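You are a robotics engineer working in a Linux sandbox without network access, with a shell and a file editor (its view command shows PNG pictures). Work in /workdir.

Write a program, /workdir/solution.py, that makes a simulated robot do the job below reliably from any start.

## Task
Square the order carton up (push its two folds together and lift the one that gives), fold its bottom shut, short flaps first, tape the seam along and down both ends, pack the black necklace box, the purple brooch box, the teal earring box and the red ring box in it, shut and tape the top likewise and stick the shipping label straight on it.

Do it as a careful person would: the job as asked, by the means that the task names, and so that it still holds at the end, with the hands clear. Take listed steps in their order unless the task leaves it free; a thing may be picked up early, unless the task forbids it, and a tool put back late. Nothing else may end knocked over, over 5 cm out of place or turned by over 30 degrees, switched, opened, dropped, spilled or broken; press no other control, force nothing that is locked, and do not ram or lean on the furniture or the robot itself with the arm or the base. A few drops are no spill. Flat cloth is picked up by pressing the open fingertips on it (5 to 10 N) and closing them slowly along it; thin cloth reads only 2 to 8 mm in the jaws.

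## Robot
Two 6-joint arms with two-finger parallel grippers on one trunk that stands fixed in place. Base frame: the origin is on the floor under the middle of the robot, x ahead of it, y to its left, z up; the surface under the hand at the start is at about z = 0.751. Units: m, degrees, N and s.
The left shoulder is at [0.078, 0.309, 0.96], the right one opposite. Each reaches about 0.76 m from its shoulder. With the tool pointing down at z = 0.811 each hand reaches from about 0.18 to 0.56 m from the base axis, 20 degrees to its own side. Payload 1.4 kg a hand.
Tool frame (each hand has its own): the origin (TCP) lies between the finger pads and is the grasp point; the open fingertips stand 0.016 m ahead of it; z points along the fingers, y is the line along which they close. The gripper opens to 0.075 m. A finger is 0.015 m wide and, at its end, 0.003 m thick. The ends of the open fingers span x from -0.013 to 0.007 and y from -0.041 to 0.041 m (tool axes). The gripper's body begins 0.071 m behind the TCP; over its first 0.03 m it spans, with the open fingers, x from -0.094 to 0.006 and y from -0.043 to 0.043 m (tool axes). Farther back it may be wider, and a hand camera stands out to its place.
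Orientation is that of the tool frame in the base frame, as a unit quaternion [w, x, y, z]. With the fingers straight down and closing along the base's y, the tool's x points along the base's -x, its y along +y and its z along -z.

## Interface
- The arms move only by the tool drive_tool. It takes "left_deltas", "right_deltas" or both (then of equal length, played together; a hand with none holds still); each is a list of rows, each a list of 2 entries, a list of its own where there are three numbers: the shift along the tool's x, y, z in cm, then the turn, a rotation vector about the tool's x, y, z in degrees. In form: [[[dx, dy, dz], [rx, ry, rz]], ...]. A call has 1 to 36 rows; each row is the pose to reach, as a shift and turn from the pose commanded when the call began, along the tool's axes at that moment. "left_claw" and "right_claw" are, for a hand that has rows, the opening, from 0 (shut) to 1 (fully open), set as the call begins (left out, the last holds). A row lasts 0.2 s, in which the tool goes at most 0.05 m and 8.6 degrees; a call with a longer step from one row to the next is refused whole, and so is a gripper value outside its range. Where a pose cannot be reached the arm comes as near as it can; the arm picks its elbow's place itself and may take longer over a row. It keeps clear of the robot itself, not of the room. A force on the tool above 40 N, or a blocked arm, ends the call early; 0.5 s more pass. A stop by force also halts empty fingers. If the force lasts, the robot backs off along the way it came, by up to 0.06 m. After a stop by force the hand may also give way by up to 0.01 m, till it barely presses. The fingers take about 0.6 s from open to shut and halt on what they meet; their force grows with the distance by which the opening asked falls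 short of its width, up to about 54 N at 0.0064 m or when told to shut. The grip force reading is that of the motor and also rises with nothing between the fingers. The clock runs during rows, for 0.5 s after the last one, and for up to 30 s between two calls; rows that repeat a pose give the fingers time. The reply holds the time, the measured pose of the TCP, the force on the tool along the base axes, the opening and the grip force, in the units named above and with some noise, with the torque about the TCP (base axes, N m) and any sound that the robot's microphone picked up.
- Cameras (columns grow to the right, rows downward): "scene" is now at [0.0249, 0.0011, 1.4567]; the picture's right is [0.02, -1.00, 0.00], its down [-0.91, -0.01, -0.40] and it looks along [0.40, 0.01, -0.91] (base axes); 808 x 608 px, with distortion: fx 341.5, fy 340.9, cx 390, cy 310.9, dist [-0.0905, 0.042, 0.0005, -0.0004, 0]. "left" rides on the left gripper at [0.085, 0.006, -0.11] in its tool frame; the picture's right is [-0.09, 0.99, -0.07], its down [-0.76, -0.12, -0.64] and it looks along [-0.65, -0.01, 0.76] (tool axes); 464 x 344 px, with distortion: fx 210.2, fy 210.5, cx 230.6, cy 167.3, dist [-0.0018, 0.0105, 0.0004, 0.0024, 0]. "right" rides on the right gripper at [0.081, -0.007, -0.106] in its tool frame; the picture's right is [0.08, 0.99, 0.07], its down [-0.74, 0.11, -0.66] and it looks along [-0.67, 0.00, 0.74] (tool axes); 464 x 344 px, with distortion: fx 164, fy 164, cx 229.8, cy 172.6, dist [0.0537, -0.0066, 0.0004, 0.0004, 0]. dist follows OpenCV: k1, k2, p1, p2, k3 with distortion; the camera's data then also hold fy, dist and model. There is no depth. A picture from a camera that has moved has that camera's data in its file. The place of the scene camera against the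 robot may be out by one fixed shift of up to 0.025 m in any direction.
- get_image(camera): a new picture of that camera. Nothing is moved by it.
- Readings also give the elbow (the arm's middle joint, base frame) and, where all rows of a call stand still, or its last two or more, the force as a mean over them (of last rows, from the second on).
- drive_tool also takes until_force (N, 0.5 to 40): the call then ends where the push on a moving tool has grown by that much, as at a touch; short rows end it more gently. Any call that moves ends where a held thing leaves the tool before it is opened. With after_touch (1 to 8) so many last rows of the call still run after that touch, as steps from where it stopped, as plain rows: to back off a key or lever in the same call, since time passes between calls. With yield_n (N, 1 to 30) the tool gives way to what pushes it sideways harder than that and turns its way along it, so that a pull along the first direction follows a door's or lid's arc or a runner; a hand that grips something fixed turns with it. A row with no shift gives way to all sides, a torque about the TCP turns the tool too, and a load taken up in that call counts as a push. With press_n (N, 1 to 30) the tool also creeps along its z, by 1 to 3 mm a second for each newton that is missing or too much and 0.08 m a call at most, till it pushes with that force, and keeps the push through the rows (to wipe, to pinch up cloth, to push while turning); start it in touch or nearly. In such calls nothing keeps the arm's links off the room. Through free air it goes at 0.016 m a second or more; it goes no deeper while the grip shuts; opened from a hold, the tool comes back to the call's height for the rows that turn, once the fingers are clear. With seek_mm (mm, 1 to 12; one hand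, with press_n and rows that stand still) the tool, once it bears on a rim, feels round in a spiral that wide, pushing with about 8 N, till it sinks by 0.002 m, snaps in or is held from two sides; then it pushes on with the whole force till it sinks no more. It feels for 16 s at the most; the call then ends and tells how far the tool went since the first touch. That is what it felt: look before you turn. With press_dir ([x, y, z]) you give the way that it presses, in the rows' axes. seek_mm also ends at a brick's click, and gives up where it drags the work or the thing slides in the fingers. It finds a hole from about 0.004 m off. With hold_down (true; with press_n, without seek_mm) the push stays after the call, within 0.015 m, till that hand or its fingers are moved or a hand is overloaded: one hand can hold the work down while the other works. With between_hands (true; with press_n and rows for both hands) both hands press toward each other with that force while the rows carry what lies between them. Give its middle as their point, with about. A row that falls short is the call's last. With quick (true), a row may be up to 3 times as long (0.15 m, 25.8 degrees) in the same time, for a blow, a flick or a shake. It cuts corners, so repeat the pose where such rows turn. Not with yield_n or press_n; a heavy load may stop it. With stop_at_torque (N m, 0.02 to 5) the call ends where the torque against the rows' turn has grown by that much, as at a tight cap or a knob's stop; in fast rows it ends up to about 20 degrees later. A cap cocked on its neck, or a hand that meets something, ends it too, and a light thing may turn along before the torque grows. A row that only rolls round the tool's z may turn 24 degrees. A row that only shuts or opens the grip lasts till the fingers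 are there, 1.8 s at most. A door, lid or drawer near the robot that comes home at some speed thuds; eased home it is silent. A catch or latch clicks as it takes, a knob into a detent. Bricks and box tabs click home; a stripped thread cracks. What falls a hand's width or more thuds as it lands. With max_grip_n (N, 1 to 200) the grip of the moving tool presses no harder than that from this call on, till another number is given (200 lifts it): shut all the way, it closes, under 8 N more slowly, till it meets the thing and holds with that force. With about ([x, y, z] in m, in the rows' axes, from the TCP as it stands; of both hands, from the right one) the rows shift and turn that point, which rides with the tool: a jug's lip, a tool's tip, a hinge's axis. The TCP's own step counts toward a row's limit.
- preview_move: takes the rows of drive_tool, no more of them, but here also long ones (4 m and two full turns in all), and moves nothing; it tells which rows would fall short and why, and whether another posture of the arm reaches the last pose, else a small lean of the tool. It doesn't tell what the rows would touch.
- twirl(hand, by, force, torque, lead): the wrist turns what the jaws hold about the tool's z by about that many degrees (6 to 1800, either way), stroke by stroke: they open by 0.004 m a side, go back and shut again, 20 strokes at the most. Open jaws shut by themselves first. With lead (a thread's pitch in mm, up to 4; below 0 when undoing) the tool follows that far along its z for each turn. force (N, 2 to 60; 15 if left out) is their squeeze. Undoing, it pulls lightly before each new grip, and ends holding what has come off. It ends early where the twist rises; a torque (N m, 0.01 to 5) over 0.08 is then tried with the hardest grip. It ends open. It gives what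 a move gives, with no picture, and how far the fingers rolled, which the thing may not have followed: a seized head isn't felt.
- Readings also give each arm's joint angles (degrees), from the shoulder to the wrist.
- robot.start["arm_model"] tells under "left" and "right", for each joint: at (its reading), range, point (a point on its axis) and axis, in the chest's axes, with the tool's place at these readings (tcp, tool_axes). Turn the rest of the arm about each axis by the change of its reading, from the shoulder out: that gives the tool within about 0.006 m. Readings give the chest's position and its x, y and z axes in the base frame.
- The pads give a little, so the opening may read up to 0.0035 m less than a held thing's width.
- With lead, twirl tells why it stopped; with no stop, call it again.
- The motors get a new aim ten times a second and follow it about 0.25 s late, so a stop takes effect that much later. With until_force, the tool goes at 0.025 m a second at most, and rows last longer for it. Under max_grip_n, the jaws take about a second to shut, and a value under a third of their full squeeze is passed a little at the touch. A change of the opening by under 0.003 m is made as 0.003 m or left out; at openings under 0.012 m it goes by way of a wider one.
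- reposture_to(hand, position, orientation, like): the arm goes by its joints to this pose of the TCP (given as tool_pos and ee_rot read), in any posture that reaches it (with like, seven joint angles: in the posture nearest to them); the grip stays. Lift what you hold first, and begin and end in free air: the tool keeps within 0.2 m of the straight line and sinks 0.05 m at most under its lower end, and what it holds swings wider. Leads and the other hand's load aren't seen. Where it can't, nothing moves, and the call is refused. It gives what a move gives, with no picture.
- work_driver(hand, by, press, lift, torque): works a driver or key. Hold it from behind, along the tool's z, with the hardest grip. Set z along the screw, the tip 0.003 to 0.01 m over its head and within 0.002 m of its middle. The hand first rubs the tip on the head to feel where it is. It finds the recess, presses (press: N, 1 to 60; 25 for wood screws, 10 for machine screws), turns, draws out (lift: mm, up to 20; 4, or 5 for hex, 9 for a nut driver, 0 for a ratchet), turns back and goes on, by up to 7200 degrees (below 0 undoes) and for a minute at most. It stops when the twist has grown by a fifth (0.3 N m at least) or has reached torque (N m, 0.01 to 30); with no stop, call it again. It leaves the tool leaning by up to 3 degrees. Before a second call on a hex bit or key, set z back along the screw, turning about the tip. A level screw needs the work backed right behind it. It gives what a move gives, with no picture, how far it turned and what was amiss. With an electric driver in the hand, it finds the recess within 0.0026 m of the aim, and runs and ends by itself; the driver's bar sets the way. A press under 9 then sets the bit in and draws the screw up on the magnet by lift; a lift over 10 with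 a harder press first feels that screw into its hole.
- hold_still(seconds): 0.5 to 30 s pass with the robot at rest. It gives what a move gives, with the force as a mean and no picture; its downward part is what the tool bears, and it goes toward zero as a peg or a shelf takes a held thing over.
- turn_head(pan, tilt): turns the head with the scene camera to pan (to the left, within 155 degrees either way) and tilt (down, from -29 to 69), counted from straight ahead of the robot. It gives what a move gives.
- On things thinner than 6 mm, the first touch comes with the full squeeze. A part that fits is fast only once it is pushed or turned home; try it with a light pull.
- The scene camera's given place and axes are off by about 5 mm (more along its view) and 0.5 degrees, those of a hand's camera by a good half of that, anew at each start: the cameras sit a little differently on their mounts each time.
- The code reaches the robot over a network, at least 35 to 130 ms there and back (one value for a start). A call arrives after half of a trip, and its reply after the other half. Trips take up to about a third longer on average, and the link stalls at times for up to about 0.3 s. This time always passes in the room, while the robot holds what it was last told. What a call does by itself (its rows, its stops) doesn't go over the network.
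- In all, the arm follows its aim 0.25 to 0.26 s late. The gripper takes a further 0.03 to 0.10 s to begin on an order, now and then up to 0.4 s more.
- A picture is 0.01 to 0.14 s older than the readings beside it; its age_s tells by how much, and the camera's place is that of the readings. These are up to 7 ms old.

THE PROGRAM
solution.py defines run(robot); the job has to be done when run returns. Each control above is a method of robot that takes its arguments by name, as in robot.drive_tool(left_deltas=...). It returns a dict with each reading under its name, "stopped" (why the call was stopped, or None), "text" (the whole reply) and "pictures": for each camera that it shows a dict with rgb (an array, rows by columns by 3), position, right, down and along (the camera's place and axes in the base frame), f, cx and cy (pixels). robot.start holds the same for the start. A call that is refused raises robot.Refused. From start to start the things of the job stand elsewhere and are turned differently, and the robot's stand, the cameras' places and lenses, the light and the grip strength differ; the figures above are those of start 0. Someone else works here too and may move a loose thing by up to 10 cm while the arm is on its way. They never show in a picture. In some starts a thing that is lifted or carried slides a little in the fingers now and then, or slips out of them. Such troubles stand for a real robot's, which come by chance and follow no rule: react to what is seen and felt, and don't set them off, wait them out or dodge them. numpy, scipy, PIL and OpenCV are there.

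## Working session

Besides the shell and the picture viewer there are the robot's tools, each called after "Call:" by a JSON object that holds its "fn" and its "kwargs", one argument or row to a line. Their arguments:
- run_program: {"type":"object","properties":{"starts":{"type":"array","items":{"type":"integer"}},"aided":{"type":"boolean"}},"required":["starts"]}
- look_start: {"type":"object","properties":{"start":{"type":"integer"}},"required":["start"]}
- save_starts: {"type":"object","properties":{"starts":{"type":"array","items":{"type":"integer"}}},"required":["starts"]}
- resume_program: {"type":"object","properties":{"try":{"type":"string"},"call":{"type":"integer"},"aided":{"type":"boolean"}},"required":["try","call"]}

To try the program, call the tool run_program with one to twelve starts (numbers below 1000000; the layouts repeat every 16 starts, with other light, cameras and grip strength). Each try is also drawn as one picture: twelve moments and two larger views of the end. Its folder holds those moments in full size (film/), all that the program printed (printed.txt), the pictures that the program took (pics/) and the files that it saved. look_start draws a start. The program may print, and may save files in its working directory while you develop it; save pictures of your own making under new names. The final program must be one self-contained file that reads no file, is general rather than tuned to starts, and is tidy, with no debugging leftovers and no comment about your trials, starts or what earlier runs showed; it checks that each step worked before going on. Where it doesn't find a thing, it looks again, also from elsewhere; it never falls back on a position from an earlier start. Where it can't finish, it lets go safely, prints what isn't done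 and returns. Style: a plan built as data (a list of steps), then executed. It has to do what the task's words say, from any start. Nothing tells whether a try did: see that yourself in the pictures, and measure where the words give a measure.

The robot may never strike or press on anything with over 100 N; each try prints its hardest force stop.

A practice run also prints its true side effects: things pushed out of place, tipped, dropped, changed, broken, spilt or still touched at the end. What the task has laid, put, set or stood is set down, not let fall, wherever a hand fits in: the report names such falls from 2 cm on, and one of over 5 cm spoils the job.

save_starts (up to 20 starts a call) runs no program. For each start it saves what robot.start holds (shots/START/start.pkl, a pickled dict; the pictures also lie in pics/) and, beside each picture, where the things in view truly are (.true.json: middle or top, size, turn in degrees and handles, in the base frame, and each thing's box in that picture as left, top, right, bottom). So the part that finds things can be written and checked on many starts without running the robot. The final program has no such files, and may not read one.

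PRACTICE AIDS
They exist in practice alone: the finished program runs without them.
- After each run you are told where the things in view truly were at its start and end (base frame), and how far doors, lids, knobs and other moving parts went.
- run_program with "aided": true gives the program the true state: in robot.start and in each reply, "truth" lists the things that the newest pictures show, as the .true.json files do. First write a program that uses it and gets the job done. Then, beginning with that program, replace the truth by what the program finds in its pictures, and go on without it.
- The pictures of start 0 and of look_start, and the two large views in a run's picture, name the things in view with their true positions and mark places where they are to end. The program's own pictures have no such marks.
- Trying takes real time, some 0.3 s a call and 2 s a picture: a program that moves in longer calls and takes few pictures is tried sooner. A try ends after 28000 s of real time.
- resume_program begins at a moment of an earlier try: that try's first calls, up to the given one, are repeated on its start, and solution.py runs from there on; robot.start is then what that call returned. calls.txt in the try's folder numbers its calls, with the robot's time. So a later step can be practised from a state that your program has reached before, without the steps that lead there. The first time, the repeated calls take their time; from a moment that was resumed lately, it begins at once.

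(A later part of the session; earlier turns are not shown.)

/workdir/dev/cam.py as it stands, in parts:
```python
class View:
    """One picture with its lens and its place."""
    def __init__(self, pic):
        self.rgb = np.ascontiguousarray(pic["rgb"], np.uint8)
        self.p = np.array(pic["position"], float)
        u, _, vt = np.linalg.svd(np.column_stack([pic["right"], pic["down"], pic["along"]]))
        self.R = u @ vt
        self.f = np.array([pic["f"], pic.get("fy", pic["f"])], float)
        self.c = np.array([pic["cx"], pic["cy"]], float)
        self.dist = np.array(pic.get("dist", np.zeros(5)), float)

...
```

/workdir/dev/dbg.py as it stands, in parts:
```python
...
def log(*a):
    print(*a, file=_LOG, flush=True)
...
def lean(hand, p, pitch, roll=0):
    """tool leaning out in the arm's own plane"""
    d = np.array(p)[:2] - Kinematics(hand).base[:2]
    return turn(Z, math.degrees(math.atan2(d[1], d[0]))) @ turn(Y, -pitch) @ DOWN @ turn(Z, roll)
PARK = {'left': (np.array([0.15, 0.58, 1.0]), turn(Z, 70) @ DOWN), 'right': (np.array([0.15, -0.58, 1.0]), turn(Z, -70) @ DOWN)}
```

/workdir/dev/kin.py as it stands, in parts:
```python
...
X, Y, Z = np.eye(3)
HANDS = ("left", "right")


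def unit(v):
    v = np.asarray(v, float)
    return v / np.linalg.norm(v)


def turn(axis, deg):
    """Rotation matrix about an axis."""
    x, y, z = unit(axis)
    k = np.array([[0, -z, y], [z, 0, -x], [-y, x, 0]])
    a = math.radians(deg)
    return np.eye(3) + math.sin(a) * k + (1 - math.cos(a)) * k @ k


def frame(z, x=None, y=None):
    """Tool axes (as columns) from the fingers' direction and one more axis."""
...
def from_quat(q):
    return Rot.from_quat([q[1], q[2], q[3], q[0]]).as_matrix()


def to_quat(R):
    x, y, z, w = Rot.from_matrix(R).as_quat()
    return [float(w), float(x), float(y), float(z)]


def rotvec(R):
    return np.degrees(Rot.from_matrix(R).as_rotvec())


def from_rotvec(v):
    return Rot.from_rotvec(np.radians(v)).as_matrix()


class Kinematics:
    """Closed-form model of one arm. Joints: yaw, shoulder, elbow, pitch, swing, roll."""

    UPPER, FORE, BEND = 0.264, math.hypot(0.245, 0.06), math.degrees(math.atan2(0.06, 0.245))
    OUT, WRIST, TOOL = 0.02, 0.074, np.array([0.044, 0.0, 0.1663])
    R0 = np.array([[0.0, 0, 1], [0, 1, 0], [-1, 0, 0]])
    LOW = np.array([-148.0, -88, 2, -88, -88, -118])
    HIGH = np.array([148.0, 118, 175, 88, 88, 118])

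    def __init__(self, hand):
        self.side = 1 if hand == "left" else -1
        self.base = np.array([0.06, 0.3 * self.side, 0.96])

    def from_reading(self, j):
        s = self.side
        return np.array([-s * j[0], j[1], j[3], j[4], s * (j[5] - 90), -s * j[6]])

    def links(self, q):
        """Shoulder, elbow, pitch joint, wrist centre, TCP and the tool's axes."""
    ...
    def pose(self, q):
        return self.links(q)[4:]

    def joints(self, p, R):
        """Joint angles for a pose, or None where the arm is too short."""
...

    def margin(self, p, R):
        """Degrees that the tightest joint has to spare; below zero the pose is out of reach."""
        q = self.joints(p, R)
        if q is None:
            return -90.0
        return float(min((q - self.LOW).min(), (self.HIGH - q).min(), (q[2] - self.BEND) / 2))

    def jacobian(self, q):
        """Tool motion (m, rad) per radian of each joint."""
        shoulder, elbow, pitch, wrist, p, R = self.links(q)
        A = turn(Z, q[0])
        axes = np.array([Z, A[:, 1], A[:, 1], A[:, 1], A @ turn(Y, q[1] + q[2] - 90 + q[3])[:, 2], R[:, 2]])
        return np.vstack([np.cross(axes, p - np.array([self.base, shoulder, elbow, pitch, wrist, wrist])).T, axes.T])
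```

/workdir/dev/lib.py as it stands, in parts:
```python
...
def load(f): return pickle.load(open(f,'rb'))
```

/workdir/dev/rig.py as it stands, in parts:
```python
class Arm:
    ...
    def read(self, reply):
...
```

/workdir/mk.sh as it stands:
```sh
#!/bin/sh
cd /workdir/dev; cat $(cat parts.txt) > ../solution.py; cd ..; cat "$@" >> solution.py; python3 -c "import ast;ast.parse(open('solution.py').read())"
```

```bash
cd /workdir && cat > dev/ba2.py <<'E'
import sys; sys.path.insert(0,'dev')
from lib import *
np.set_printoptions(precision=2)
run=sys.argv[1]; B=load(run+'/ba.pk'); C=load(run+'/calls.pkl')
rows=[]
for hi,h in enumerate(HANDS):
    k=Kinematics(h)
    for i in range(32):
        n='%s%02d'%(h[0],i); d=load(f'{run}/{n}.pkl'); v=View(d['pic']); p,R=d['arms'][h][:2]; q=k.joints(p,R)
        Jm=k.jacobian(q); Jm[:3]+=np.cross(Jm[3:].T,v.p-p).T
        sh,el,pi,wr,_,_=k.links(q); ax=Jm[3:].T; org=[k.base,sh,el,pi,wr,wr]
        ms=[(1.2,(sh+el)/2,1),(0.85,(el+pi)/2,2),(0.45,(pi+wr)/2,3),(0.35,wr+0.03*R[:,2],4),(0.55,wr+0.08*R[:,2]+0.012*R[:,0],5)]
        tau=np.array([sum(ax[j]@np.cross(c-org[j],-9.81*m*Z) for m,c,l in ms if l>=j) for j in range(6)])
        dq=k.joints(*C[1+2*i]['aim'][h])-k.joints(*C[2*i]['aim'][h])
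        rows.append((hi,q,Jm,R,v.p,tau,dq,B[n][0],B[n][2]))
def fit(feats,show=False):
    A=[];b=[]; nf=len(feats)*6+6
    for hi,q,Jm,R,c,tau,dq,x,cnt in rows:
        a=np.zeros((6,7+2*nf)); a[:3,:3]=np.eye(3)*1e-3; r=c-[.45,0,.75]
        a[:3,3:6]=np.cross(np.eye(3),r).T*np.radians(1); a[3:,3:6]=np.eye(3)*np.radians(1); a[:3,6]=r*.01
        o=7+hi*nf; a[:3,o:o+3]=R*1e-3; a[3:,o+3:o+6]=R*np.radians(1)
        for m,f in enumerate(feats.values()): a[:,o+6+6*m:o+12+6*m]=Jm*np.radians(1)*f(q,tau,dq)
        W=np.r_[[1/.0007]*3,[1/.002]*3]*min(1,cnt/500); A.append(a*W[:,None]); b.append(x*W)
    A=np.vstack(A);b=np.concatenate(b)
    pr=np.r_[[10]*3,[2]*3,2,np.tile(np.r_[[3]*3,[.3]*3,[3]*(nf-6)],2)]
    w=np.ones(len(b))
    for _ in range(8):
        H=(A.T*w)@A+np.diag(1/pr**2); s=np.linalg.solve(H,(A.T*w)@b); r=b-A@s; w=1/(1+(r/2)**2)
    r=r.reshape(-1,6); print(list(feats),'res mm',(1.48*np.median(abs(r[:,:3]))*.7).round(2),'deg',np.degrees(1.48*np.median(abs(r[:,3:]))*.002).round(3))
    if show:
        print(' glob',s[:7]); sd=np.sqrt(np.diag(np.linalg.inv(H)))
        for m,n in enumerate(['mount']+list(feats)): print('  ',n,s[7+6*m:13+6*m],s[7+nf+6*m:13+nf+6*m],'sd',sd[7+6*m:13+6*m])
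one=lambda q,t,d:np.ones(6)
F=dict(off=one,tau=lambda q,t,d:t,sg=lambda q,t,d:np.tanh(t/0.02),mv=lambda q,t,d:np.clip(d,-1,1),gain=lambda q,t,d:np.radians(q-[0,20,90,20,0,0]))
for ks in (['off'],['off','tau'],['off','sg'],['off','mv'],['off','gain'],['off','tau','sg','mv','gain']): fit({k:F[k] for k in ks},len(ks)!=2)
E
python3 dev/ba2.py runs/006_start15
```

```text
['off'] res mm 0.7 deg 0.162
 glob [ 0.36  4.01  2.57  0.28 -0.2  -0.08  0.31]
   mount [ 3.52 -0.93 -2.49 -0.02 -0.28  0.02] [-2.34  1.97  1.02 -0.19  0.26 -0.08] sd [0.21 0.65 0.47 0.03 0.03 0.29]
   off [-0.14  0.25  0.26 -1.6  -1.35 -0.54] [-0.31  0.33 -0.14  0.09 -0.76 -3.62] sd [0.06 0.09 0.13 0.12 0.04 0.3 ]
['off', 'tau'] res mm 0.56 deg 0.102
['off', 'sg'] res mm 0.64 deg 0.116
['off', 'mv'] res mm 0.56 deg 0.087
['off', 'gain'] res mm 0.57 deg 0.106
['off', 'tau', 'sg', 'mv', 'gain'] res mm 0.39 deg 0.055
 glob [ 2.29  2.65  5.24  0.11 -0.68 -0.14  0.35]
   mount [ 3.47 -0.82 -3.02 -0.02 -0.27  0.02] [-2.28  1.9   1.39 -0.14  0.26 -0.08] sd [0.22 0.65 0.49 0.03 0.05 0.29]
   off [-0.11  0.37 -0.18 -1.56 -1.49 -0.58] [-0.24  0.38 -0.03 -0.   -0.5  -3.59] sd [0.09 2.15 2.14 0.2  0.05 0.3 ]
   tau [ 0.   -0.02  0.12  0.29  0.02  0.51] [ 0.    0.01 -0.01  0.47  1.24  0.1 ] sd [3.   0.09 0.12 0.21 0.96 2.57]
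   sg [ 0.    0.37 -0.18  0.08  0.06  0.  ] [ 0.    0.38 -0.03  0.12  0.07 -0.01] sd [3.   2.15 2.14 0.04 0.04 0.1 ]
   mv [-0.15 -0.04 -0.02 -0.02 -0.03 -0.04] [-0.16 -0.03 -0.    0.01 -0.05 -0.06] sd [0.02 0.03 0.03 0.03 0.03 0.03]
   gain [-0.07  0.48  0.07  0.03 -0.38 -0.01] [-0.08  0.11 -0.12 -0.05  0.47  0.03] sd [0.08 0.58 0.14 0.17 0.44 0.03]
```

```bash
cd /workdir
python3 - <<'E'
s=open('/workdir/dev/kin.py').read()
s=s[:s.index('    def jacobian')]+'''    def axes(self, q):
        """A point on each joint's axis, and its direction."""
        shoulder, elbow, pitch, wrist, _, R = self.links(q)
        across = turn(Z, q[0])[:, 1]
        return (np.array([self.base, shoulder, elbow, pitch, wrist, wrist]),
                np.array([Z, across, across, across, np.cross(wrist - pitch, across) / self.WRIST, R[:, 2]]))

    def jacobian(self, q, point):
        """Motion (m, rad) of a point on the tool per radian of each joint."""
        origins, axes = self.axes(q)
        return np.vstack([np.cross(axes, point - origins).T, axes.T])

    def weight(self, q):
        """Rough torque of the arm's own weight about each joint."""
        origins, axes = self.axes(q)
        middles = np.vstack([origins[:1], (origins[1:4] + origins[2:5]) / 2, origins[5] + np.outer([0.03, 0.08], axes[5])])
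        carried = np.cumsum(self.MASS[::-1])[::-1, None]
        moment = np.cumsum((self.MASS[:, None] * middles)[::-1], 0)[::-1] - carried * origins
        return 9.81 * (axes[:, 1] * moment[:, 0] - axes[:, 0] * moment[:, 1])
'''
s=s.replace('''    HIGH = np.array([148.0, 118, 175, 88, 88, 118])
''','''    HIGH = np.array([148.0, 118, 175, 88, 88, 118])
    MASS = np.array([0.0, 1.2, 0.85, 0.45, 0.35, 0.55])
''')
open('/workdir/dev/kin.py','w').write(s)
E
cat > /tmp/d.py <<'E'
import sys; sys.path.insert(0,'dev')
from lib import *
np.set_printoptions(precision=2)
# friction fit
C=load('runs/006_start15/calls.pkl')
E=[];S=[];T=[]
for h in HANDS:
    k=Kinematics(h)
    for i in range(2,len(C),2):
        q=k.from_reading(C[i]['reply'][h+'_joint angles']); qc=k.joints(*C[i]['aim'][h]); E.append(qc-q); S.append(qc-k.joints(*C[i-2]['aim'][h])); T.append(k.weight(q))
E,S,T=map(np.array,(E,S,T))
for j in range(6):
    m=abs(S[:,j])>2; A=np.c_[np.sign(S[m,j]),np.sign(S[m,j])*abs(T[m,j]),T[m,j]]; s=np.linalg.lstsq(A,E[m,j],rcond=1e-2)[0]; print(j,s,np.std(E[m,j]-A@s).round(2),abs(T[:,j]).mean().round(2))
print([ (int(p['scene']['f']),int(p['left']['f']),int(p['right']['f'])) for p in (load(f'shots/{s}/start.pkl')['pictures'] for s in range(32))])
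print(set((p['scene']['rgb'].shape,p['left']['rgb'].shape,p['left']['model'],p['right']['model'],p['scene']['model']) for p in (load(f'shots/{s}/start.pkl')['pictures'] for s in range(32))))
M=[]
for s in range(32):
    st=load(f'shots/{s}/start.pkl')
    for h in HANDS:
        R=from_quat(st[h+'_ee_rot']); M.append(np.r_[1000*R.T@(st['pictures'][h]['position']-st[h+'_tool_pos']),R.T@st['pictures'][h]['along']])
print(np.min(M,0),np.max(M,0))
# design
rng=np.random.default_rng(0); k=Kinematics('right'); kl=Kinematics('left'); cam=np.array([.083,0,-.108]); mir=np.array([-1,1,1,1,-1,-1])
def ok(q):
    sh, el, pi, wr, p, R = k.links(q)
    pts = np.array([p+R@[0,.04,.016],p+R@[0,-.04,.016], wr, pi, p + R @ cam, p + R @ [-0.09, 0, -0.08]])
    return pts[:, 2].min() > .885 and pts[:, 0].max() < 0.53 and pts[:, 0].min() > 0.22 and pts[:, 1].max() < -0.08 and pts[:,1].min()>-.58
def rowsA(q):
    out=[]
    for hi,(kk,qq) in enumerate(((k,q),(kl,q*mir))):
        p,R=kk.pose(qq); c=p+R@cam; a=np.zeros((6,31)); a[:3,:3]=np.eye(3)*1e-3; r=c-[.45,0,.75]
        a[:3,3:6]=np.cross(np.eye(3),r).T*np.radians(1); a[3:,3:6]=np.eye(3)*np.radians(1); a[:3,6]=r*.01
        o=7+hi*12; a[:3,o:o+3]=R*1e-3; a[3:,o+3:o+6]=R*np.radians(1); a[:,o+6:o+12]=kk.jacobian(qq,c)*np.radians(1)
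        out.append(a*np.r_[[1/.0007]*3,[1/.0017]*3][:,None])
    a=np.vstack(out); return a.T@a
cands=[]
while len(cands)<700:
    q=np.round(rng.uniform([-45,-30,35,-60,-65,-100],[45,70,160,84,65,100]))
    if not ok(q): continue
    p,R=k.pose(q); c=p+R@cam; d=R@unit([-.35,0,.93])
    if d[2]>-.45: continue
    t=(.76-c[2])/d[2]; hit=c+t*d
    if t<.5 and .42<hit[0]<.7 and abs(hit[1]+.12)<.2: cands.append(q)
H=np.array([rowsA(q) for q in cands]); H0=np.diag(1/np.r_[[100]*7,np.tile([3,3,3,.3,.3,.3,.3,.4,.4,2,2,3],2)]**2)
W=np.zeros((31,31))
for p in ([.35,-.1,.78],[.5,-.2,.8],[.4,-.4,.9],[.4,.05,.85]):
  for pit in (10,50):
    q=k.joints(np.array(p),lean('right',p,pit+10)); a=np.zeros((3,31)); a[:,13:19]=k.jacobian(q,np.array(p))[:3]*np.radians(1)*1000; W+=a.T@a/8
Q=np.array(cands); qp=k.joints(*PARK['right']); qs=np.array([15,11,95,73,0,15.])
Rs=Rot.from_matrix([k.pose(q)[1] for q in list(Q)+[qs,qp]]).as_quat(); Dm=np.degrees(2*np.arccos(np.clip(abs(Rs@Rs.T),0,1)))
def cost(s): return np.sqrt(np.sum(np.linalg.inv(H0+H[s].sum(0))*W)), Dm[[700]+s,s+[701]].sum()
def f(s): a,b=cost(s); return a+b*.0008
for n in (9,):
    s=list(rng.choice(700,n)); c=f(s)
    for it in range(60000):
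        t=list(s)
        if rng.random()<.8: t[rng.integers(n)]=rng.integers(700)
        else: a,b=sorted(rng.integers(n+1,size=2)); t[a:b]=t[a:b][::-1]
        d=f(t)
        if d<c-0.01*(1-it/60000)*np.log(rng.random()): s,c=t,d
    print(n,cost(s),Q[s].astype(int).tolist(),[all(ok(a+(b-a)*u) for u in np.linspace(0,1,9)) for a,b in zip(Q[s],Q[s][1:])])
E
python3 /tmp/d.py
```

```text
0 [0.24 0.   0.  ] 0.12 0.0
1 [ 0.19  0.07 -0.02] 0.13 6.53
2 [ 0.21  0.07 -0.  ] 0.19 4.31
3 [ 0.33  0.13 -0.15] 0.18 0.31
4 [ 0.33  0.61 -0.23] 0.16 0.21
5 [0.42 0.   0.  ] 0.16 0.0
[(341, 210, 164), (394, 212, 205), (404, 180, 188), (379, 232, 177), (393, 202, 177), (370, 215, 199), (412, 223, 187), (409, 214, 199), (448, 178, 231), (418, 213, 217), (386, 183, 190), (458, 188, 219), (392, 199, 203), (433, 189, 167), (376, 191, 196), (396, 198, 199), (505, 178, 197), (447, 169, 186), (423, 177, 182), (399, 167, 208), (368, 216, 211), (437, 188, 178), (454, 216, 185), (398, 182, 209), (475, 207, 181), (431, 186, 213), (357, 181, 199), (395, 165, 204), (475, 198, 206), (440, 221, 223), (381, 200, 172), (398, 167, 216)]
{((608, 808, 3), (344, 464, 3), 'radial', 'radial', 'radial')}
[  77.4   -14.17 -111.73   -0.68   -0.13    0.73] [  89.42   13.75 -105.06   -0.54    0.12    0.84]
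9 (np.float64(0.9663740803739745), np.float64(281.92557271488573)) [[20, 34, 56, 82, 6, 6], [-17, 25, 55, 83, 14, -54], [27, -15, 140, 20, -22, -23], [39, -4, 118, 33, -29, -12], [-32, 1, 146, 4, 59, 54], [-32, 1, 146, 4, 59, 54], [-32, 1, 146, 4, 59, 54], [11, 43, 57, 83, -2, 87], [11, 43, 57, 83, -2, 87]] [True, True, True, False, True, True, True, True]
```

```bash
cd /workdir && cat > dev/rig.py <<'E'


class Trouble(Exception):
    """A step cannot go on."""


def blend(a, b, s):
    return a[0] + s * (b[0] - a[0]), from_rotvec(s * rotvec(b[1] @ a[1].T)) @ a[1]


def apart(a, b):
    return np.linalg.norm(a[0] - b[0]), math.degrees(math.acos(min(1, (np.sum(a[1] * b[1]) - 1) / 2)))


class Arm:
    """One arm: its readings, what they mean in the room, and what to command to get somewhere.

    The joints have zero errors, sag and play (so the tool is not where it is read), and they
    stick (so the reading trails the command). Both are taken out here.
    """

    SAG = np.array([0.0, 0.03, 0.05, 0.4, 0.4, 0.0])
    PLAY = np.array([0.15, 0.03, 0.01, 0.01, 0.04, 0.05])
    STICK = np.array([0.24, 0.2, 0.21, 0.33, 0.36, 0.42])
    STICK_PER_NM = np.array([0.0, 0.066, 0.07, 0.1, 0.5, 0.0])

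    def __init__(self, hand, start):
        self.hand = hand
        self.kin = Kinematics(hand)
        self.zero = np.zeros(6)
        self.stick = np.ones(6)
        self.way = np.zeros(6)
        self.read(start)
        model = start.get("arm_model")
        self.want = self.kin.from_reading(model[hand]["at"]) if model else self.q
        self.sent = self.kin.pose(self.want)
        self.claw = self.gap / FULL_GAP

    def read(self, reply):
        h = self.hand
        self.q = self.kin.from_reading(reply[h + "_joint angles"])
        self.force = np.array(reply.get(h + "_mean force", reply[h + "_wrist_force"]), float)
        self.gap = reply[h + "_finger_gap"]

    def give(self, q, way):
        return self.SAG * self.kin.weight(q) - self.PLAY * way

    def true_pose(self, q):
        return self.kin.pose(q + self.zero + self.give(q, self.way))

    @property
    def pose(self):
        """Where the tool is."""
        return self.true_pose(self.q)

    @property
    def aim(self):
        """Where the tool was told to be."""
        return self.true_pose(self.want)

    def joints(self, pose):
        """The reading at which the tool truly has this pose."""
        q = self.kin.joints(np.asarray(pose[0], float), pose[1])
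        if q is None:
            raise Trouble(f"the {self.hand} arm is too short for a move")
        return q - self.zero - self.SAG * self.kin.weight(q)

    def margin(self, pose):
        return self.kin.margin(np.asarray(pose[0], float), pose[1], self.zero)

    def lag(self, q):
        return self.stick * (self.STICK + self.STICK_PER_NM * np.abs(self.kin.weight(q)))

    def commands(self, path):
        """Poses to command so that the readings follow a path of joint angles."""
        poses = []
        for q in path:
            self.way = np.clip(self.way + (q - self.want) / 0.08, -1, 1)
            self.want = q
            lead = q + self.way * (self.lag(q) + self.PLAY)
            within = np.clip(lead, self.kin.LOW + 0.3, self.kin.HIGH - 0.3)
            if np.abs(within - lead).max() > 4:
                raise Trouble(f"a joint of the {self.hand} arm would pass its end")
            poses.append(self.kin.pose(within))
        return poses


class Rig:
    """Moves of both arms, given as true poses in the base frame."""

    def __init__(self, robot):
        self.robot = robot
        self.arm = {h: Arm(h, robot.start) for h in HANDS}
        self.mount = {c: np.zeros(6) for c in ("scene",) + HANDS}
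        self.reply = robot.start

    def take(self, reply):
        self.reply = reply
        for arm in self.arm.values():
            arm.read(reply)
        return reply

    def send(self, poses, claws, **options):
        """One call of drive_tool. Returns why it was stopped, or None."""
        for h, path in poses.items():
            p0, R0 = self.arm[h].sent
            options[h + "_deltas"] = [[(100 * R0.T @ (p - p0)).tolist(), rotvec(R0.T @ R).tolist()] for p, R in path]
            if h in claws:
                options[h + "_claw"] = self.arm[h].claw = float(np.clip(claws[h], 0, 1))
            if any(d > 0.049 or a > 8.5 for d, a in map(apart, [(p0, R0)] + path, path)):
                options["quick"] = True
        reply = self.take(self.robot.drive_tool(**options))
        for h, path in poses.items():
            self.arm[h].sent = path[-1]
        after_call(self, options, reply)
        if reply["stopped"]:
            for h in poses:
                self.regain(h)
        return reply["stopped"]

    def regain(self, hand):
        """After a stop the commanded pose is unknown: command the present one afresh."""
        arm = self.arm[hand]
        arm.want, arm.way = arm.q, np.zeros(6)
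        arm.sent = arm.kin.pose(arm.q)
        try:
            self.take(self.robot.reposture_to(hand=hand, position=arm.sent[0].tolist(), orientation=to_quat(arm.sent[1]),
                                              like=list(self.reply[hand + "_joint angles"])))
            after_call(self, {hand + "_deltas": 0}, self.reply)
        except self.robot.Refused as e:
            log("regain refused", e)

    def play(self, paths, claws=None, **options):
        """Follow lists of joint angles, one per row."""
        n = max(len(path) for path in paths.values())
        before = {h: (self.arm[h].want, self.arm[h].way) for h in paths}
        try:
            poses = {h: self.arm[h].commands(list(path) + [path[-1]] * (n - len(path))) for h, path in paths.items()}
        except Trouble:
            for h, state in before.items():
                self.arm[h].want, self.arm[h].way = state
            raise
        for i in range(0, n, 36):
            stopped = self.send({h: path[i:i + 36] for h, path in poses.items()}, {} if i else claws or {}, **options)
            if stopped:
                return stopped
        return None

    def line(self, goals, step=0.025, claws=None, rest=0, spin=7.5, **options):
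        """Straight moves through lists of poses; the hands pass their k-th poses together."""
        goals = {h: g if isinstance(g, list) else [g] for h, g in goals.items()}
        paths = {h: [] for h in goals}
        at = {h: self.arm[h].aim for h in goals}
        for k in range(max(len(g) for g in goals.values())):
            to = {h: g[min(k, len(g) - 1)] for h, g in goals.items()}
            spans = [apart(at[h], to[h]) for h in goals]
            n = max(1, *(math.ceil(max(d / step, a / spin) - 0.05) for d, a in spans))
            for h in goals:
                paths[h] += [self.arm[h].joints(blend(at[h], to[h], (i + 1) / n)) for i in range(n)]
            at = to
        return self.play({h: path + path[-1:] * rest for h, path in paths.items()}, claws, **options)

    def swing(self, goals, claws=None, step=0.05, spin=16):
        """Moves through free air that are straight in the joints; goals are poses or joint angles."""
        goals = {h: g if isinstance(g, list) else [g] for h, g in goals.items()}
        paths = {h: [self.arm[h].want] for h in goals}
        for k in range(max(len(g) for g in goals.values())):
            to = {h: g[min(k, len(g) - 1)] for h, g in goals.items()}
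            to = {h: self.arm[h].joints(g) if isinstance(g, tuple) else g for h, g in to.items()}
            n = 1
            for h in goals:
                poses = [self.arm[h].kin.pose(q) for q in np.linspace(paths[h][-1], to[h], 7)]
                n = max(n, *(math.ceil(6 * max(d / step, a / spin)) for d, a in map(apart, poses, poses[1:])))
            for h in goals:
                paths[h] += list(np.linspace(paths[h][-1], to[h], n + 1)[1:])
        return self.play({h: path[1:] for h, path in paths.items()}, claws)

    def settle(self, *hands, within=0.0012, tries=2):
        """In free air, take out what sticking joints have left of the last move."""
        for _ in range(tries):
            poses = {}
            for h in hands:
                arm = self.arm[h]
                miss = arm.want + arm.PLAY * arm.way - arm.q
                if np.linalg.norm(arm.kin.pose(arm.q + miss)[0] - arm.kin.pose(arm.q)[0]) > within:
                    lag, lead = arm.lag(arm.q), arm.kin.joints(*arm.sent) - arm.q
                    moving = np.abs(miss) > 0.08
                    way = np.sign(miss)
                    lead = np.where(moving, miss + np.where(lead * way > 0.6 * lag, lead, 0.85 * way * lag), lead)
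                    poses[h] = [arm.kin.pose(np.clip(arm.q + np.clip(lead, -2.5, 2.5), arm.kin.LOW + 0.3, arm.kin.HIGH - 0.3))]
            if not poses or self.send(poses, {}):
                return

    def grip(self, claws, rows=1, **options):
        return self.send({h: [self.arm[h].sent] * rows for h in claws}, claws, **options)

    def look(self, camera):
        """A picture, with the camera's place put right."""
        reply = self.robot.get_image(camera=camera)
        view = View(reply["pictures"][camera])
        view.camera = camera
        if camera in HANDS:
            view.reading = self.arm[camera].q, self.arm[camera].way
        self.correct(view)
        after_look(self, view, reply)
        return view

    def correct(self, view):
        p, R = view.given
        slip = self.mount[view.camera]
        p, R = p + R @ slip[:3], R @ from_rotvec(slip[3:])
        if view.camera in HANDS:
            arm, (q, way) = self.arm[view.camera], view.reading
            (p0, R0), (p1, R1) = arm.kin.pose(q), arm.kin.pose(q + arm.zero + arm.give(q, way))
            p, R = p1 + R1 @ R0.T @ (p - p0), R1 @ R0.T @ R
            view.tool = p1, R1
        view.p, view.R = p, R
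E
python3 - <<'E'
s=open('/workdir/dev/kin.py').read()
s=s.replace('HANDS = ("left", "right")\n','HANDS = ("left", "right")\nFULL_GAP = 0.075\n')
s=s.replace('def margin(self, p, R):','def margin(self, p, R, zero=0.0):').replace("            return -90.0\n","            return -90.0\n        q = q - zero\n")
open('/workdir/dev/kin.py','w').write(s)
s=open('/workdir/dev/rig.py').read()
s=s.replace('''        """Where the tool was told to be."""
        return self.true_pose(self.want)''','''        """Where the tool was told to be."""
        return self.kin.pose(self.want + self.zero + self.give(self.want, 0))''').replace('''    def true_pose(self, q):
        return self.kin.pose(q + self.zero + self.give(q, self.way))

''','').replace('return self.true_pose(self.q)','return self.kin.pose(self.q + self.zero + self.give(self.q, self.way))')
open('/workdir/dev/rig.py','w').write(s)
s=open('/workdir/dev/cam.py').read()
s=s.replace("        self.R = u @ vt\n","        self.R = u @ vt\n        self.given = self.p, self.R\n")
open('/workdir/dev/cam.py','w').write(s)
E
cat > dev/calib.py <<'E'


# ---------------------------------------------------------------- self-calibration

MIRROR = np.array([-1, 1, 1, 1, -1, -1])
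SURVEY = np.array([[15, 25, 66, 80, 6, 6], [-17, 25, 55, 82, 14, -60], [8, 8, 98, 52, -12, -80],
                   [27, -15, 138, 20, -22, -23], [37, -4, 116, 35, -29, 15], [11, 38, 58, 82, -2, 87],
                   [-14, 12, 100, 42, 35, 80], [-32, 0, 142, 4, 59, 50], [-32, 0, 108, 45, 32, -20]], float)
ASIDE = np.array([-70.0, 8, 90, 75, 0, 0])


def both(q):
    return {"left": q * MIRROR, "right": q}


def features(view):
    """Directions (camera axes) and descriptors of the picture's spots, the gripper left out."""
    spots, words = cv2.SIFT_create(1500, contrastThreshold=0.015).detectAndCompute(cv2.cvtColor(view.rgb, cv2.COLOR_RGB2GRAY), None)
    rays = view.rays(np.array([s.pt for s in spots]) - 0.25)
    rays /= np.linalg.norm(rays, axis=1, keepdims=True)
    return rays @ view.R, np.sqrt(words / words.sum(1, keepdims=True))


def skew(a, b, base):
    """Angle by which two rays from the ends of a base line miss each other."""
    spread = np.sum(np.cross(a, base) ** 2 + np.cross(b, base) ** 2, -1)
    return np.sum(np.cross(a, b) * base, -1) / np.sqrt(spread + 1e-12)


def match_views(views):
    found = [features(v) for v in views]
    pairs = []
    for i, j in zip(*np.triu_indices(len(views), 1)):
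        alike = found[i][1] @ found[j][1].T
        own, other = np.arange(len(alike)), alike.argmax(1)
        best, mutual = alike[own, other].copy(), alike.argmax(0)[other] == own
        alike[own, other] = 0
        keep = mutual & (1 - best < 0.65 * (1 - alike.max(1)))
        a, b = found[i][0][keep], found[j][0][other[keep]]
        ra, rb, base = a @ views[i].R.T, b @ views[j].R.T, unit(views[j].p - views[i].p)
        keep = (np.abs(skew(ra, rb, base)) < 0.1) & (ra @ base > rb @ base - 0.1)
        if views[i].camera == views[j].camera:
            keep &= np.linalg.norm(a - b, axis=1) > 0.02
        if keep.sum() > 3:
            pairs.append(np.c_[np.tile([i, j], (keep.sum(), 1)), a[keep], b[keep]])
    pairs = np.vstack(pairs)
    return pairs[:, 0].astype(int), pairs[:, 1].astype(int), pairs[:, 2:5], pairs[:, 5:]


def calibrate(rig, views):
    """Find the joints' zero errors and the cameras' seats that make all pictures agree.

    Returns the points of the room that the pictures have in common.
    """
    i, j, a, b = match_views(views)
    seat = [0.003] * 3 + [0.3] * 3
    zero = [0.35, 0.4, 0.4, 2.5, 2.5, 3.0]
    spread = np.array(zero + seat + zero + seat + [0.015] * 3 + [0.6] * 3)

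    def lines(x):
        x = (x * spread).reshape(5, 6)
        for k, h in enumerate(HANDS):
            rig.arm[h].zero, rig.mount[h] = x[2 * k], x[2 * k + 1]
        rig.mount["scene"] = x[4]
        for v in views:
            rig.correct(v)
        p, R = np.array([v.p for v in views]), np.array([v.R for v in views])
        return np.einsum("nij,nj->ni", R[i], a), np.einsum("nij,nj->ni", R[j], b), p[j] - p[i]

    x = np.zeros(len(spread))
    for k, scale in enumerate([0.05, 0.03, 0.03, 0.02, 0.012, 0.008, 0.005, 0.003, 0.003] + [0.0015] * 16):
        miss = skew(*lines(x))
        if k in (0, 4, 9):
            slope = np.stack([(skew(*lines(x + 0.01 * e)) - miss) / 0.01 for e in np.eye(len(x))], 1)
        weight = 1 / (1 + (miss / scale) ** 2) ** 2 / scale ** 2
        x -= np.linalg.solve((slope.T * weight) @ slope + np.eye(len(x)), (slope.T * weight) @ miss + x)
    ra, rb, base = lines(x)
    across = np.cross(ra, rb)
    good = (np.abs(skew(ra, rb, base)) < 0.003) & (np.linalg.norm(across, axis=1) > 0.3)
    reach = np.sum(np.cross(base, rb) * across, 1) / (np.sum(across ** 2, 1) + 1e-12)
    return (np.array([v.p for v in views])[i] + ra * reach[:, None])[good & (reach > 0.1)]


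def table_height(points):
    """The level at which most points near the robot lie."""
    z = points[(points[:, 0] > 0.2) & (points[:, 0] < 0.75) & (np.abs(points[:, 1]) < 0.6), 2]
    levels = np.arange(0.725, 0.775, 0.0002)
    return levels[np.exp(-0.5 * ((z[:, None] - levels) / 0.0012) ** 2).sum(0).argmax()]


def survey(rig):
    views = []
    rig.take(rig.robot.turn_head(pan=-12, tilt=58))
    for q in SURVEY:
        rig.swing(both(q))
        rig.take(rig.robot.hold_still(seconds=0.5))
        views += [rig.look(h) for h in HANDS]
    rig.swing(both(ASIDE))
    views.append(rig.look("scene"))
    return views, calibrate(rig, views)
E
cat > dev/dbg.py <<'E'

import os, pickle, time, json
np.set_printoptions(precision=3, suppress=True, linewidth=200)
_LOG = open('log.txt', 'w') if '/runs/' in os.getcwd() else None
_CALLS = []
TRUTH = {}
_N = [0, 0]
def log(*a):
    print(*a, file=_LOG, flush=True)
def note_truth(reply):
    for t in reply.get('truth') or []:
        TRUTH[t['name']] = t
_LAST = {}
def carton_state(reply):
    s = []
    for t in reply.get('truth') or []:
        n = t['name']
        if 'now' in t: w = '%s=%d' % (''.join(w[0] for w in n.split()[2:]) if 'back' not in n else 'k' + ''.join(w[0] for w in n.split()[3:]), t['now'])
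        elif n == 'order carton': w = 'C%s y%g t%g' % (t['centre'], t['yaw'], t['tilt'])
        elif n in ('red tape gun', 'shipping label'): w = '%s%s y%g t%g' % (n.split()[-1], t['centre'], t['yaw'], t['tilt'])
        else: continue
        if _LAST.get(n, w.split('=')[0] + '=0') != w: s.append(w.replace(', ', ','))
        _LAST[n] = w
    return ' '.join(sorted(s))
class Counted:
    def __init__(s, robot, n0=0): s._r = robot; s.start = robot.start; s.Refused = robot.Refused; _N[0] = n0
    def __getattr__(s, k):
        f = getattr(s._r, k)
        def g(**kw):
            _N[0] += 1
            return f(**kw)
        return g
def _i(v): return '[' + ' '.join('%d' % round(x) for x in v) + ']'
def after_call(rig, call, reply):
    note_truth(reply)
    _CALLS.append(dict(n=_N[0], call=call, reply={k: v for k, v in reply.items() if k != 'pictures'}, arms={h: dict(a.__dict__, kin=None) for h, a in rig.arm.items()}))
    with open('calls.pkl', 'ab') as f: pickle.dump(_CALLS[-1], f)
    s = '#%d t=%.0f' % (_N[0], reply['clock'])
    for h, a in rig.arm.items():
        if h + '_deltas' in call:
            s += ' %s%s e%s f%s g%.1f' % (h[0], _i(1000 * a.pose[0]), _i(1000 * (a.pose[0] - a.aim[0])), _i(a.force), 1000 * a.gap)
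    extra = [l for l in reply['text'].split('\n') if not l.startswith(('left_', 'right_', 'clock', 'chest', 'head pan', 'left joints', 'right joints'))]
    log(s, ' / '.join(extra), carton_state(reply))
def after_look(rig, view, reply):
    note_truth(reply)
    name = '%03d%s' % (_N[0], view.camera[0])
    cv2.imwrite(name + '.png', np.ascontiguousarray(view.rgb[..., ::-1]))
    pickle.dump(dict(view=dict(view.__dict__, rgb=None), truth=reply.get('truth'), arms={h: dict(a.__dict__, kin=None) for h, a in rig.arm.items()}), open(name + '.pkl', 'wb'))
    log('PIC', name, carton_state(reply))
def checkpoint(rig, name, **extra):
    pickle.dump(dict(n=_N[0], mount=rig.mount, arms={h: dict(a.__dict__, kin=None) for h, a in rig.arm.items()}, truth=TRUTH, extra=extra), open('ck%d.pk' % _N[0], 'wb'))
    log('CHECKPOINT', name, _N[0])
def restore(robot, run, n):
    import glob
    d = pickle.load(open(glob.glob('/workdir/runs/%03d_*/ck%d.pk' % (run, n))[0], 'rb'))
    r = Counted(robot, n)
    if 'left_joint angles' not in r.start: r.start = r.hold_still(seconds=0.5)
    rig = Rig(r); rig.mount = d['mount']; TRUTH.update(d['truth'])
    for h, a in rig.arm.items(): a.__dict__.update({k: v for k, v in d['arms'][h].items() if k != 'kin'})
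    return rig, d['extra']
DOWN = frame(-Z, -X)
def lean(hand, p, pitch, roll=0):
    """tool leaning out in the arm's own plane"""
    d = np.array(p)[:2] - Kinematics(hand).base[:2]
    return turn(Z, math.degrees(math.atan2(d[1], d[0]))) @ turn(Y, -pitch) @ DOWN @ turn(Z, roll)
E
cat >> dev/lib.py <<'E'
def rundir(n): return glob.glob('/workdir/runs/%03d_*'%n)[0]
def loadview(run,name):
    f=rundir(run)+'/'+name; d=load(f+'.pkl'); v=View.__new__(View); v.__dict__.update(d['view']); v.rgb=np.ascontiguousarray(cv2.imread(f+'.png')[...,::-1]); v.name=name
    v.truth={t['name']:t for t in d['truth'] or []}; v.arms={}
    for h in HANDS:
        a=Arm.__new__(Arm); a.__dict__.update(d['arms'][h]); a.kin=Kinematics(h); v.arms[h]=a
    return v
def viewnames(run): return sorted((os.path.basename(f)[:-4] for f in glob.glob(rundir(run)+'/[0-9]*[lrs].pkl')),key=lambda s:int(s[:-1]))
def loadcalls(run):
    out=[]
    with open(rundir(run)+'/calls.pkl','rb') as f:
        while True:
            try: out.append(pickle.load(f))
            except EOFError: return out
class FakeRobot:
    class Refused(Exception): pass
    def __init__(s,n=0): s.start=load(f'/workdir/shots/{n}/start.pkl')
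E
echo "kin.py rig.py cam.py calib.py dbg.py" > dev/parts.txt
cat > /tmp/d.py <<'E'
import sys; sys.path.insert(0,'dev')
from lib import *
k=Kinematics('right'); cam=np.array([.083,0,-.108])
Q=np.vstack([SURVEY,ASIDE])
for a,b in zip(Q,Q[1:]):
    P=[]
    for q in np.linspace(a,b,9):
        sh, el, pi, wr, p, R = k.links(q)
        P+=[p+R@[0,.04,.016],p+R@[0,-.04,.016], wr, pi, p + R @ cam, p + R @ [-0.09, 0, -0.08]]
    c=p+R@cam; d=R@unit([-.35,0,.93])
    print(np.min(P,0),np.max(P,0),c+d*(.76-c[2])/d[2])
E
python3 /tmp/d.py
cat > dev/exp4.py <<'E'

def run(robot):
    g = Rig(Counted(robot)); note_truth(robot.start)
    t = time.process_time()
    views, pts = survey(g)
    z0 = table_height(pts)
    log('cpu', time.process_time() - t, len(pts), 'z0', z0, [a.zero for a in g.arm.values()], g.mount)
    g.take(g.robot.hold_still(seconds=0.5))
    checkpoint(g, 'calibrated', z0=z0)
E
./mk.sh dev/exp4.py
```

```text
[ 0.319 -0.491  0.992] [ 0.508 -0.141  1.301] [ 0.65  -0.302  0.76 ]
[ 0.366 -0.491  0.967] [ 0.506 -0.221  1.301] [ 0.559 -0.309  0.76 ]
[ 0.229 -0.388  0.898] [ 0.497 -0.169  1.212] [ 0.563 -0.219  0.76 ]
[ 0.229 -0.287  0.898] [ 0.389 -0.116  1.187] [ 0.702 -0.164  0.76 ]
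[ 0.239 -0.264  0.943] [ 0.523 -0.084  1.212] [ 0.5   -0.217  0.76 ]
[ 0.375 -0.386  0.943] [ 0.537 -0.095  1.202] [ 0.639 -0.191  0.76 ]
[ 0.245 -0.438  0.901] [ 0.521 -0.247  1.182] [ 0.698 -0.168  0.76 ]
[ 0.245 -0.462  0.901] [ 0.412 -0.293  1.205] [ 0.695 -0.336  0.76 ]
[ 0.123 -0.65   0.962] [ 0.408 -0.372  1.247] [ 0.188 -0.653  0.76 ]
```

```bash
cd /workdir && cat >> dev/exp4.py <<'E'
    L, Rr = g.arm['left'], g.arm['right']
    T = TRUTH
    C = np.array(T['order carton back wall']['pivot']); Dp = np.array(T['order carton left wall']['pivot'])
    u = unit((C - Dp) * [1, 1, 0]); v = np.cross(Z, u)
    A = Dp - 0.145 * u; A[2] = z0; B = A + 0.21 * u
    RL = frame(-Z + 0.35 * u + 0.15 * v, x=-v); RR = frame(-Z - 0.35 * u + 0.15 * v, x=-v)
    tip = np.array([-0.003, 0, 0.016])
    pl = A - 0.02 * u; pr = B + 0.165 * u
    g.swing({'left': (pl + 0.12 * Z - RL @ tip, RL), 'right': (pr + 0.12 * Z - RR @ tip, RR)}, claws={'left': 0., 'right': 0.})
    g.line({'left': (pl + 0.02 * Z - RL @ tip, RL), 'right': (pr + 0.02 * Z - RR @ tip, RR)}, step=0.015)
    g.settle(*HANDS)
    for dz in (0.008, 0.004, 0, -0.004, -0.008, -0.012, -0.004, 0.02):
        g.line({'left': (pl + dz * Z - RL @ tip, RL), 'right': (pr + dz * Z - RR @ tip, RR)}, step=0.005)
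        log(dz, [round(1000 * ((a.pose[0] + a.pose[1] @ tip)[2] - z0), 1) for a in (L, Rr)])
    g.line({'right': (pr - 0.02 * Z - RR @ tip, RR)}, step=0.004, until_force=6)
    g.line({'left': (pl - 0.002 * Z - RL @ tip, RL), 'right': (pr + 0.001 * Z - RR @ tip, RR)}, step=0.005)
    g.line({'left': (L.aim[0] + 0.018 * u, L.aim[1]), 'right': (Rr.aim[0] - 0.02 * u, Rr.aim[1])}, step=0.005, rest=2)
    g.look('right'); g.look('left')
    o = Rr.aim[0] - 0.145 * u
    for a0, a1 in ((0, 5), (5, 15), (15, 45), (45, 90), (90, 110)):
        g.line({'right': [(o + turn(-v, a) @ u * (0.145 - 0.008 * min(1, a / 5) - 0.012 * min(1, a / 60)), RR) for a in range(a0 + 5, a1 + 1, 5)]}, step=0.007, rest=2)
        g.look('scene')
    g.line({'right': [(o + turn(-v, a) @ u * 0.125, RR) for a in range(105, 30, -5)]}, step=0.012, rest=2)
    g.look('scene')
    r = g.robot.hold_still(seconds=5); log(carton_state(r))
    g.line({'left': (L.aim[0] + 0.1 * Z - 0.03 * u, L.aim[1]), 'right': (Rr.aim[0] + 0.04 * u, Rr.aim[1])})
    g.look('scene')
E
./mk.sh dev/exp4.py
```

```text
(no output)
```

Call:
{"fn": "run_program", "kwargs": {
  "starts": [3],
  "aided": true
}}

```text
start 3: the program ran to its end; ended at 78 s after 73 calls; force stops 0; side effects: none; picture: runs/007_start3/film.png
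truly, at the start (base frame, m): order carton middle [0.466, -0.13, 0.746], turned -87.0 degrees; black necklace box middle [0.392, 0.201, 0.759], turned -120.0 degrees; order carton inside top [0.424, -0.132, 0.82], turned -87.0 degrees; purple brooch box middle [0.351, 0.082, 0.761], turned -90.0 degrees; teal earring box middle [0.457, 0.096, 0.76], turned -101.0 degrees; red ring box middle [0.498, 0.204, 0.765], turned -83.0 degrees; shipping label middle [0.595, 0.101, 0.82], turned -95.0 degrees; order carton left bottom flap middle [0.384, -0.101, 0.752], turned to 0.0 degrees (shut 90.0, open 0.0); order carton front bottom flap middle [0.382, -0.133, 0.746], turned to 0.0 degrees (shut 90.0, open 0.0); order carton left wall middle [0.465, -0.097, 0.752], turned to 2.0 degrees (shut 90.0, open 0.0); order carton back bottom flap middle [0.389, -0.278, 0.755], turned to 0.0 degrees (shut 90.0, open 0.0); order carton back wall middle [0.473, -0.274, 0.755], turned to 178.0 degrees (shut 90.0, open 0.0); order carton left top flap middle [0.545, -0.093, 0.752], turned to 0.0 degrees (shut 90.0, open 0.0); order carton front top flap middle [0.55, -0.126, 0.746], turned to 0.0 degrees (shut 90.0, open 0.0); order carton back top flap middle [0.557, -0.271, 0.755], turned to 0.0 degrees (shut 90.0, open 0.0); label feeder middle [0.621, 0.098, 0.782], turned -95.0 degrees
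truly, at the end (base frame, m): order carton middle [0.466, -0.13, 0.746], turned -87.0 degrees; black necklace box middle [0.392, 0.201, 0.759], turned -120.0 degrees; order carton inside top [0.424, -0.132, 0.82], turned -87.0 degrees; purple brooch box middle [0.351, 0.082, 0.761], turned -90.0 degrees; teal earring box middle [0.457, 0.096, 0.76], turned -101.0 degrees; red ring box middle [0.498, 0.204, 0.765], turned -83.0 degrees; shipping label middle [0.595, 0.101, 0.82], turned -95.0 degrees; order carton right wall middle [0.474, -0.307, 0.749], turned to 2.0 degrees (shut 90.0, open 0.0); order carton left wall middle [0.465, -0.097, 0.752], turned to 2.0 degrees (shut 90.0, open 0.0); red tape gun middle [0.552, -0.458, 0.774], turned 28.0 degrees; order carton right bottom flap middle [0.393, -0.311, 0.749], turned to -0.0 degrees (shut 90.0, open 0.0); order carton back wall middle [0.473, -0.274, 0.755], turned to 178.0 degrees (shut 90.0, open 0.0); order carton left bottom flap middle [0.384, -0.101, 0.752], turned to 0.0 degrees (shut 90.0, open 0.0); order carton back bottom flap middle [0.389, -0.278, 0.755], turned to 0.0 degrees (shut 90.0, open 0.0); order carton left top flap middle [0.545, -0.093, 0.752], turned to 0.0 degrees (shut 90.0, open 0.0); order carton back top flap middle [0.557, -0.271, 0.755], turned to 0.0 degrees (shut 90.0, open 0.0)
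truly, parts that move: order carton left bottom flap turns from 90 (shut) to 0 (open) degrees: 0 at the start, 0 to 0 on the way, 0 at the end; order carton front bottom flap turns from 90 (shut) to 0 (open) degrees: 0 at the start, 0 to 0 on the way, 0 at the end; order carton left wall turns from 90 (shut) to 0 (open) degrees: 2 at the start, 2 to 2 on the way, 2 at the end; order carton back bottom flap turns from 90 (shut) to 0 (open) degrees: 0 at the start, 0 to 0 on the way, 0 at the end; order carton back wall turns from 90 (shut) to 0 (open) degrees: 178 at the start, 178 to 178 on the way, 178 at the end; order carton left top flap turns from 90 (shut) to 0 (open) degrees: 0 at the start, 0 to 0 on the way, 0 at the end; order carton front top flap turns from 90 (shut) to 0 (open) degrees: 0 at the start, 0 to 0 on the way, 0 at the end; order carton back top flap turns from 90 (shut) to 0 (open) degrees: 0 at the start, 0 to 0 on the way, 0 at the end
```

```bash
cd /workdir; cat > lg <<'E'
#!/bin/sh
d=$(ls -d /workdir/runs/*/ | tail -1); echo $d; cut -c1-${2:-260} $d/log.txt | tail -${1:-70}
E
chmod +x lg; ./lg | grep -v '^PIC.....[lr]* *$'
```

```text
/workdir/runs/007_start3/
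#6 t=5 l[461 418 1057] e[2 0 -2] f[0 -2 -2] g75.0 r[459 -418 1055] e[0 0 -3] f[-8 3 -6] g75.0  gun[0.552,-0.458,0.774] y28 t0
PIC 009r rw=2
#10 t=8 l[453 324 995] e[1 1 0] f[4 -1 3] g75.0 r[454 -323 995] e[2 -1 0] f[6 1 2] g75.0  
#14 t=10 l[352 239 928] e[-1 0 0] f[4 -1 1] g75.0 r[352 -239 927] e[-1 0 -1] f[5 2 2] g75.0  
#18 t=13 l[370 153 972] e[-1 -1 -1] f[-4 4 -2] g75.0 r[370 -154 971] e[-1 0 -1] f[-3 -6 -3] g75.0  
#22 t=16 l[482 179 957] e[-1 0 -1] f[-11 3 -4] g75.0 r[481 -180 956] e[-1 -1 -1] f[-11 -2 -4] g75.0  
#26 t=18 l[476 268 1008] e[-1 -1 -1] f[6 2 1] g75.0 r[479 -269 1010] e[2 0 1] f[6 -2 2] g75.0  
#30 t=20 l[370 304 940] e[0 -1 -2] f[3 4 -1] g75.0 r[372 -306 942] e[1 0 0] f[2 -1 1] g75.0  
#34 t=23 l[384 413 984] e[0 0 -2] f[1 -1 -2] g75.0 r[383 -413 988] e[0 0 2] f[0 0 -2] g75.0  
#38 t=26 l[160 574 1000] e[0 0 -1] f[-1 -1 -1] g75.0 r[160 -575 1001] e[0 0 0] f[-1 5 -4] g75.0  
cpu 3.416952289 2301 z0 0.7419999999999981 [array([ 1.419,  0.734, -0.598,  2.925,  1.616, -0.28 ]), array([ 1.103,  0.436, -0.311, -2.221,  1.862,  0.834])] {'scene': array([-0.007,  0.007,  0.009, -1.447, -1.575, -1.887]), 'left': array([-0.003,  0.002, -0.0
CHECKPOINT calibrated 40
#41 t=34 l[454 -2 875] e[-1 -1 -2] f[-6 3 0] g0.0 r[472 -405 875] e[-1 1 -1] f[-7 3 0] g0.0  
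#42 t=36 l[452 -2 776] e[-3 -2 0] f[0 -1 3] g0.0 r[472 -404 776] e[-1 1 0] f[-2 1 3] g0.0  
#43 t=37 l[454 -1 775] e[-2 -1 -2] f[-8 5 2] g0.0 r[471 -404 773] e[-2 1 -3] f[2 -2 -1] g0.0  
#44 t=38 l[457 0 778] e[2 1 2] f[3 -4 -3] g0.0 r[471 -405 774] e[-2 0 -3] f[2 -1 -2] g0.0  
#45 t=39 l[452 -1 763] e[-3 -1 -1] f[1 0 1] g0.0 r[473 -404 763] e[0 1 -1] f[-1 0 2] g0.0  
0.008 [np.float64(6.9), np.float64(6.5)]
#46 t=40 l[452 -1 758] e[-3 -1 -2] f[-1 1 1] g0.0 r[471 -404 759] e[-2 2 -2] f[-2 1 2] g0.0  
0.004 [np.float64(1.8), np.float64(2.0)]
#47 t=40 l[453 -1 758] e[-2 -1 1] f[-2 3 4] g0.0 r[472 -404 755] e[-1 1 -2] f[0 0 2] g0.0  
0 [np.float64(1.2), np.float64(-1.9)]
#48 t=41 l[452 -1 757] e[-3 -1 5] f[-1 2 4] g0.0 r[472 -404 755] e[-1 1 2] f[0 -1 3] g0.0  
-0.004 [np.float64(0.7), np.float64(-1.9)]
#49 t=42 l[453 -1 757] e[-3 -1 9] f[-1 2 6] g0.0 r[472 -404 755] e[-1 1 6] f[-2 0 4] g0.0  
-0.008 [np.float64(0.8), np.float64(-1.9)]
#50 t=43 l[453 -1 757] e[-2 -1 12] f[-5 5 8] g0.0 r[472 -404 754] e[-1 1 9] f[-2 0 7] g0.0  
-0.012 [np.float64(0.4), np.float64(-2.7)]
#51 t=44 l[453 -1 758] e[-2 -1 6] f[-4 2 0] g0.0 r[472 -405 755] e[-1 1 2] f[2 -1 -1] g0.0  
-0.004 [np.float64(1.8), np.float64(-1.8)]
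#52 t=45 l[454 -2 776] e[-1 -1 0] f[-1 1 -4] g0.0 r[473 -404 775] e[0 1 -2] f[-2 1 -1] g0.0  
0.02 [np.float64(19.5), np.float64(18.3)]
#53 t=48 r[472 -405 755] e[-1 1 18] f[-1 1 1] g0.0 stopped in row 8 (right hand): the force on the tool changed by as much as was asked; the commanded pose now lies on the row's line, as far along as the tool got 
#54 t=49 r[472 -403 755] e[0 0 0] f[0 0 2] g0.0  
#55 t=50 l[450 1 757] e[-5 1 2] f[-4 3 7] g0.0 r[471 -405 755] e[-2 1 -2] f[1 0 -2] g0.0  
#56 t=52 l[450 -1 757] e[-6 17 3] f[-8 9 9] g0.0 r[471 -385 756] e[-1 0 -2] f[5 -3 -2] g0.0  
#59 t=54 r[470 -375 768] e[-1 1 -2] f[4 -2 -2] g0.0  
#61 t=56 r[471 -369 791] e[0 0 -1] f[0 -1 -2] g0.0  
#63 t=59 r[470 -331 847] e[0 0 -1] f[6 -2 -1] g0.0  
#65 t=64 r[465 -240 881] e[-1 0 -2] f[7 -1 0] g0.0  
#67 t=66 r[462 -198 874] e[-2 -1 -1] f[0 -1 2] g0.0  
#69 t=70 r[473 -343 831] e[3 -1 2] f[-1 1 2] g0.0  

#72 t=78 l[451 15 842] e[-3 3 -13] f[-3 0 -3] g0.0 r[471 -383 828] e[-2 0 -1] f[-10 4 0] g0.0  
```

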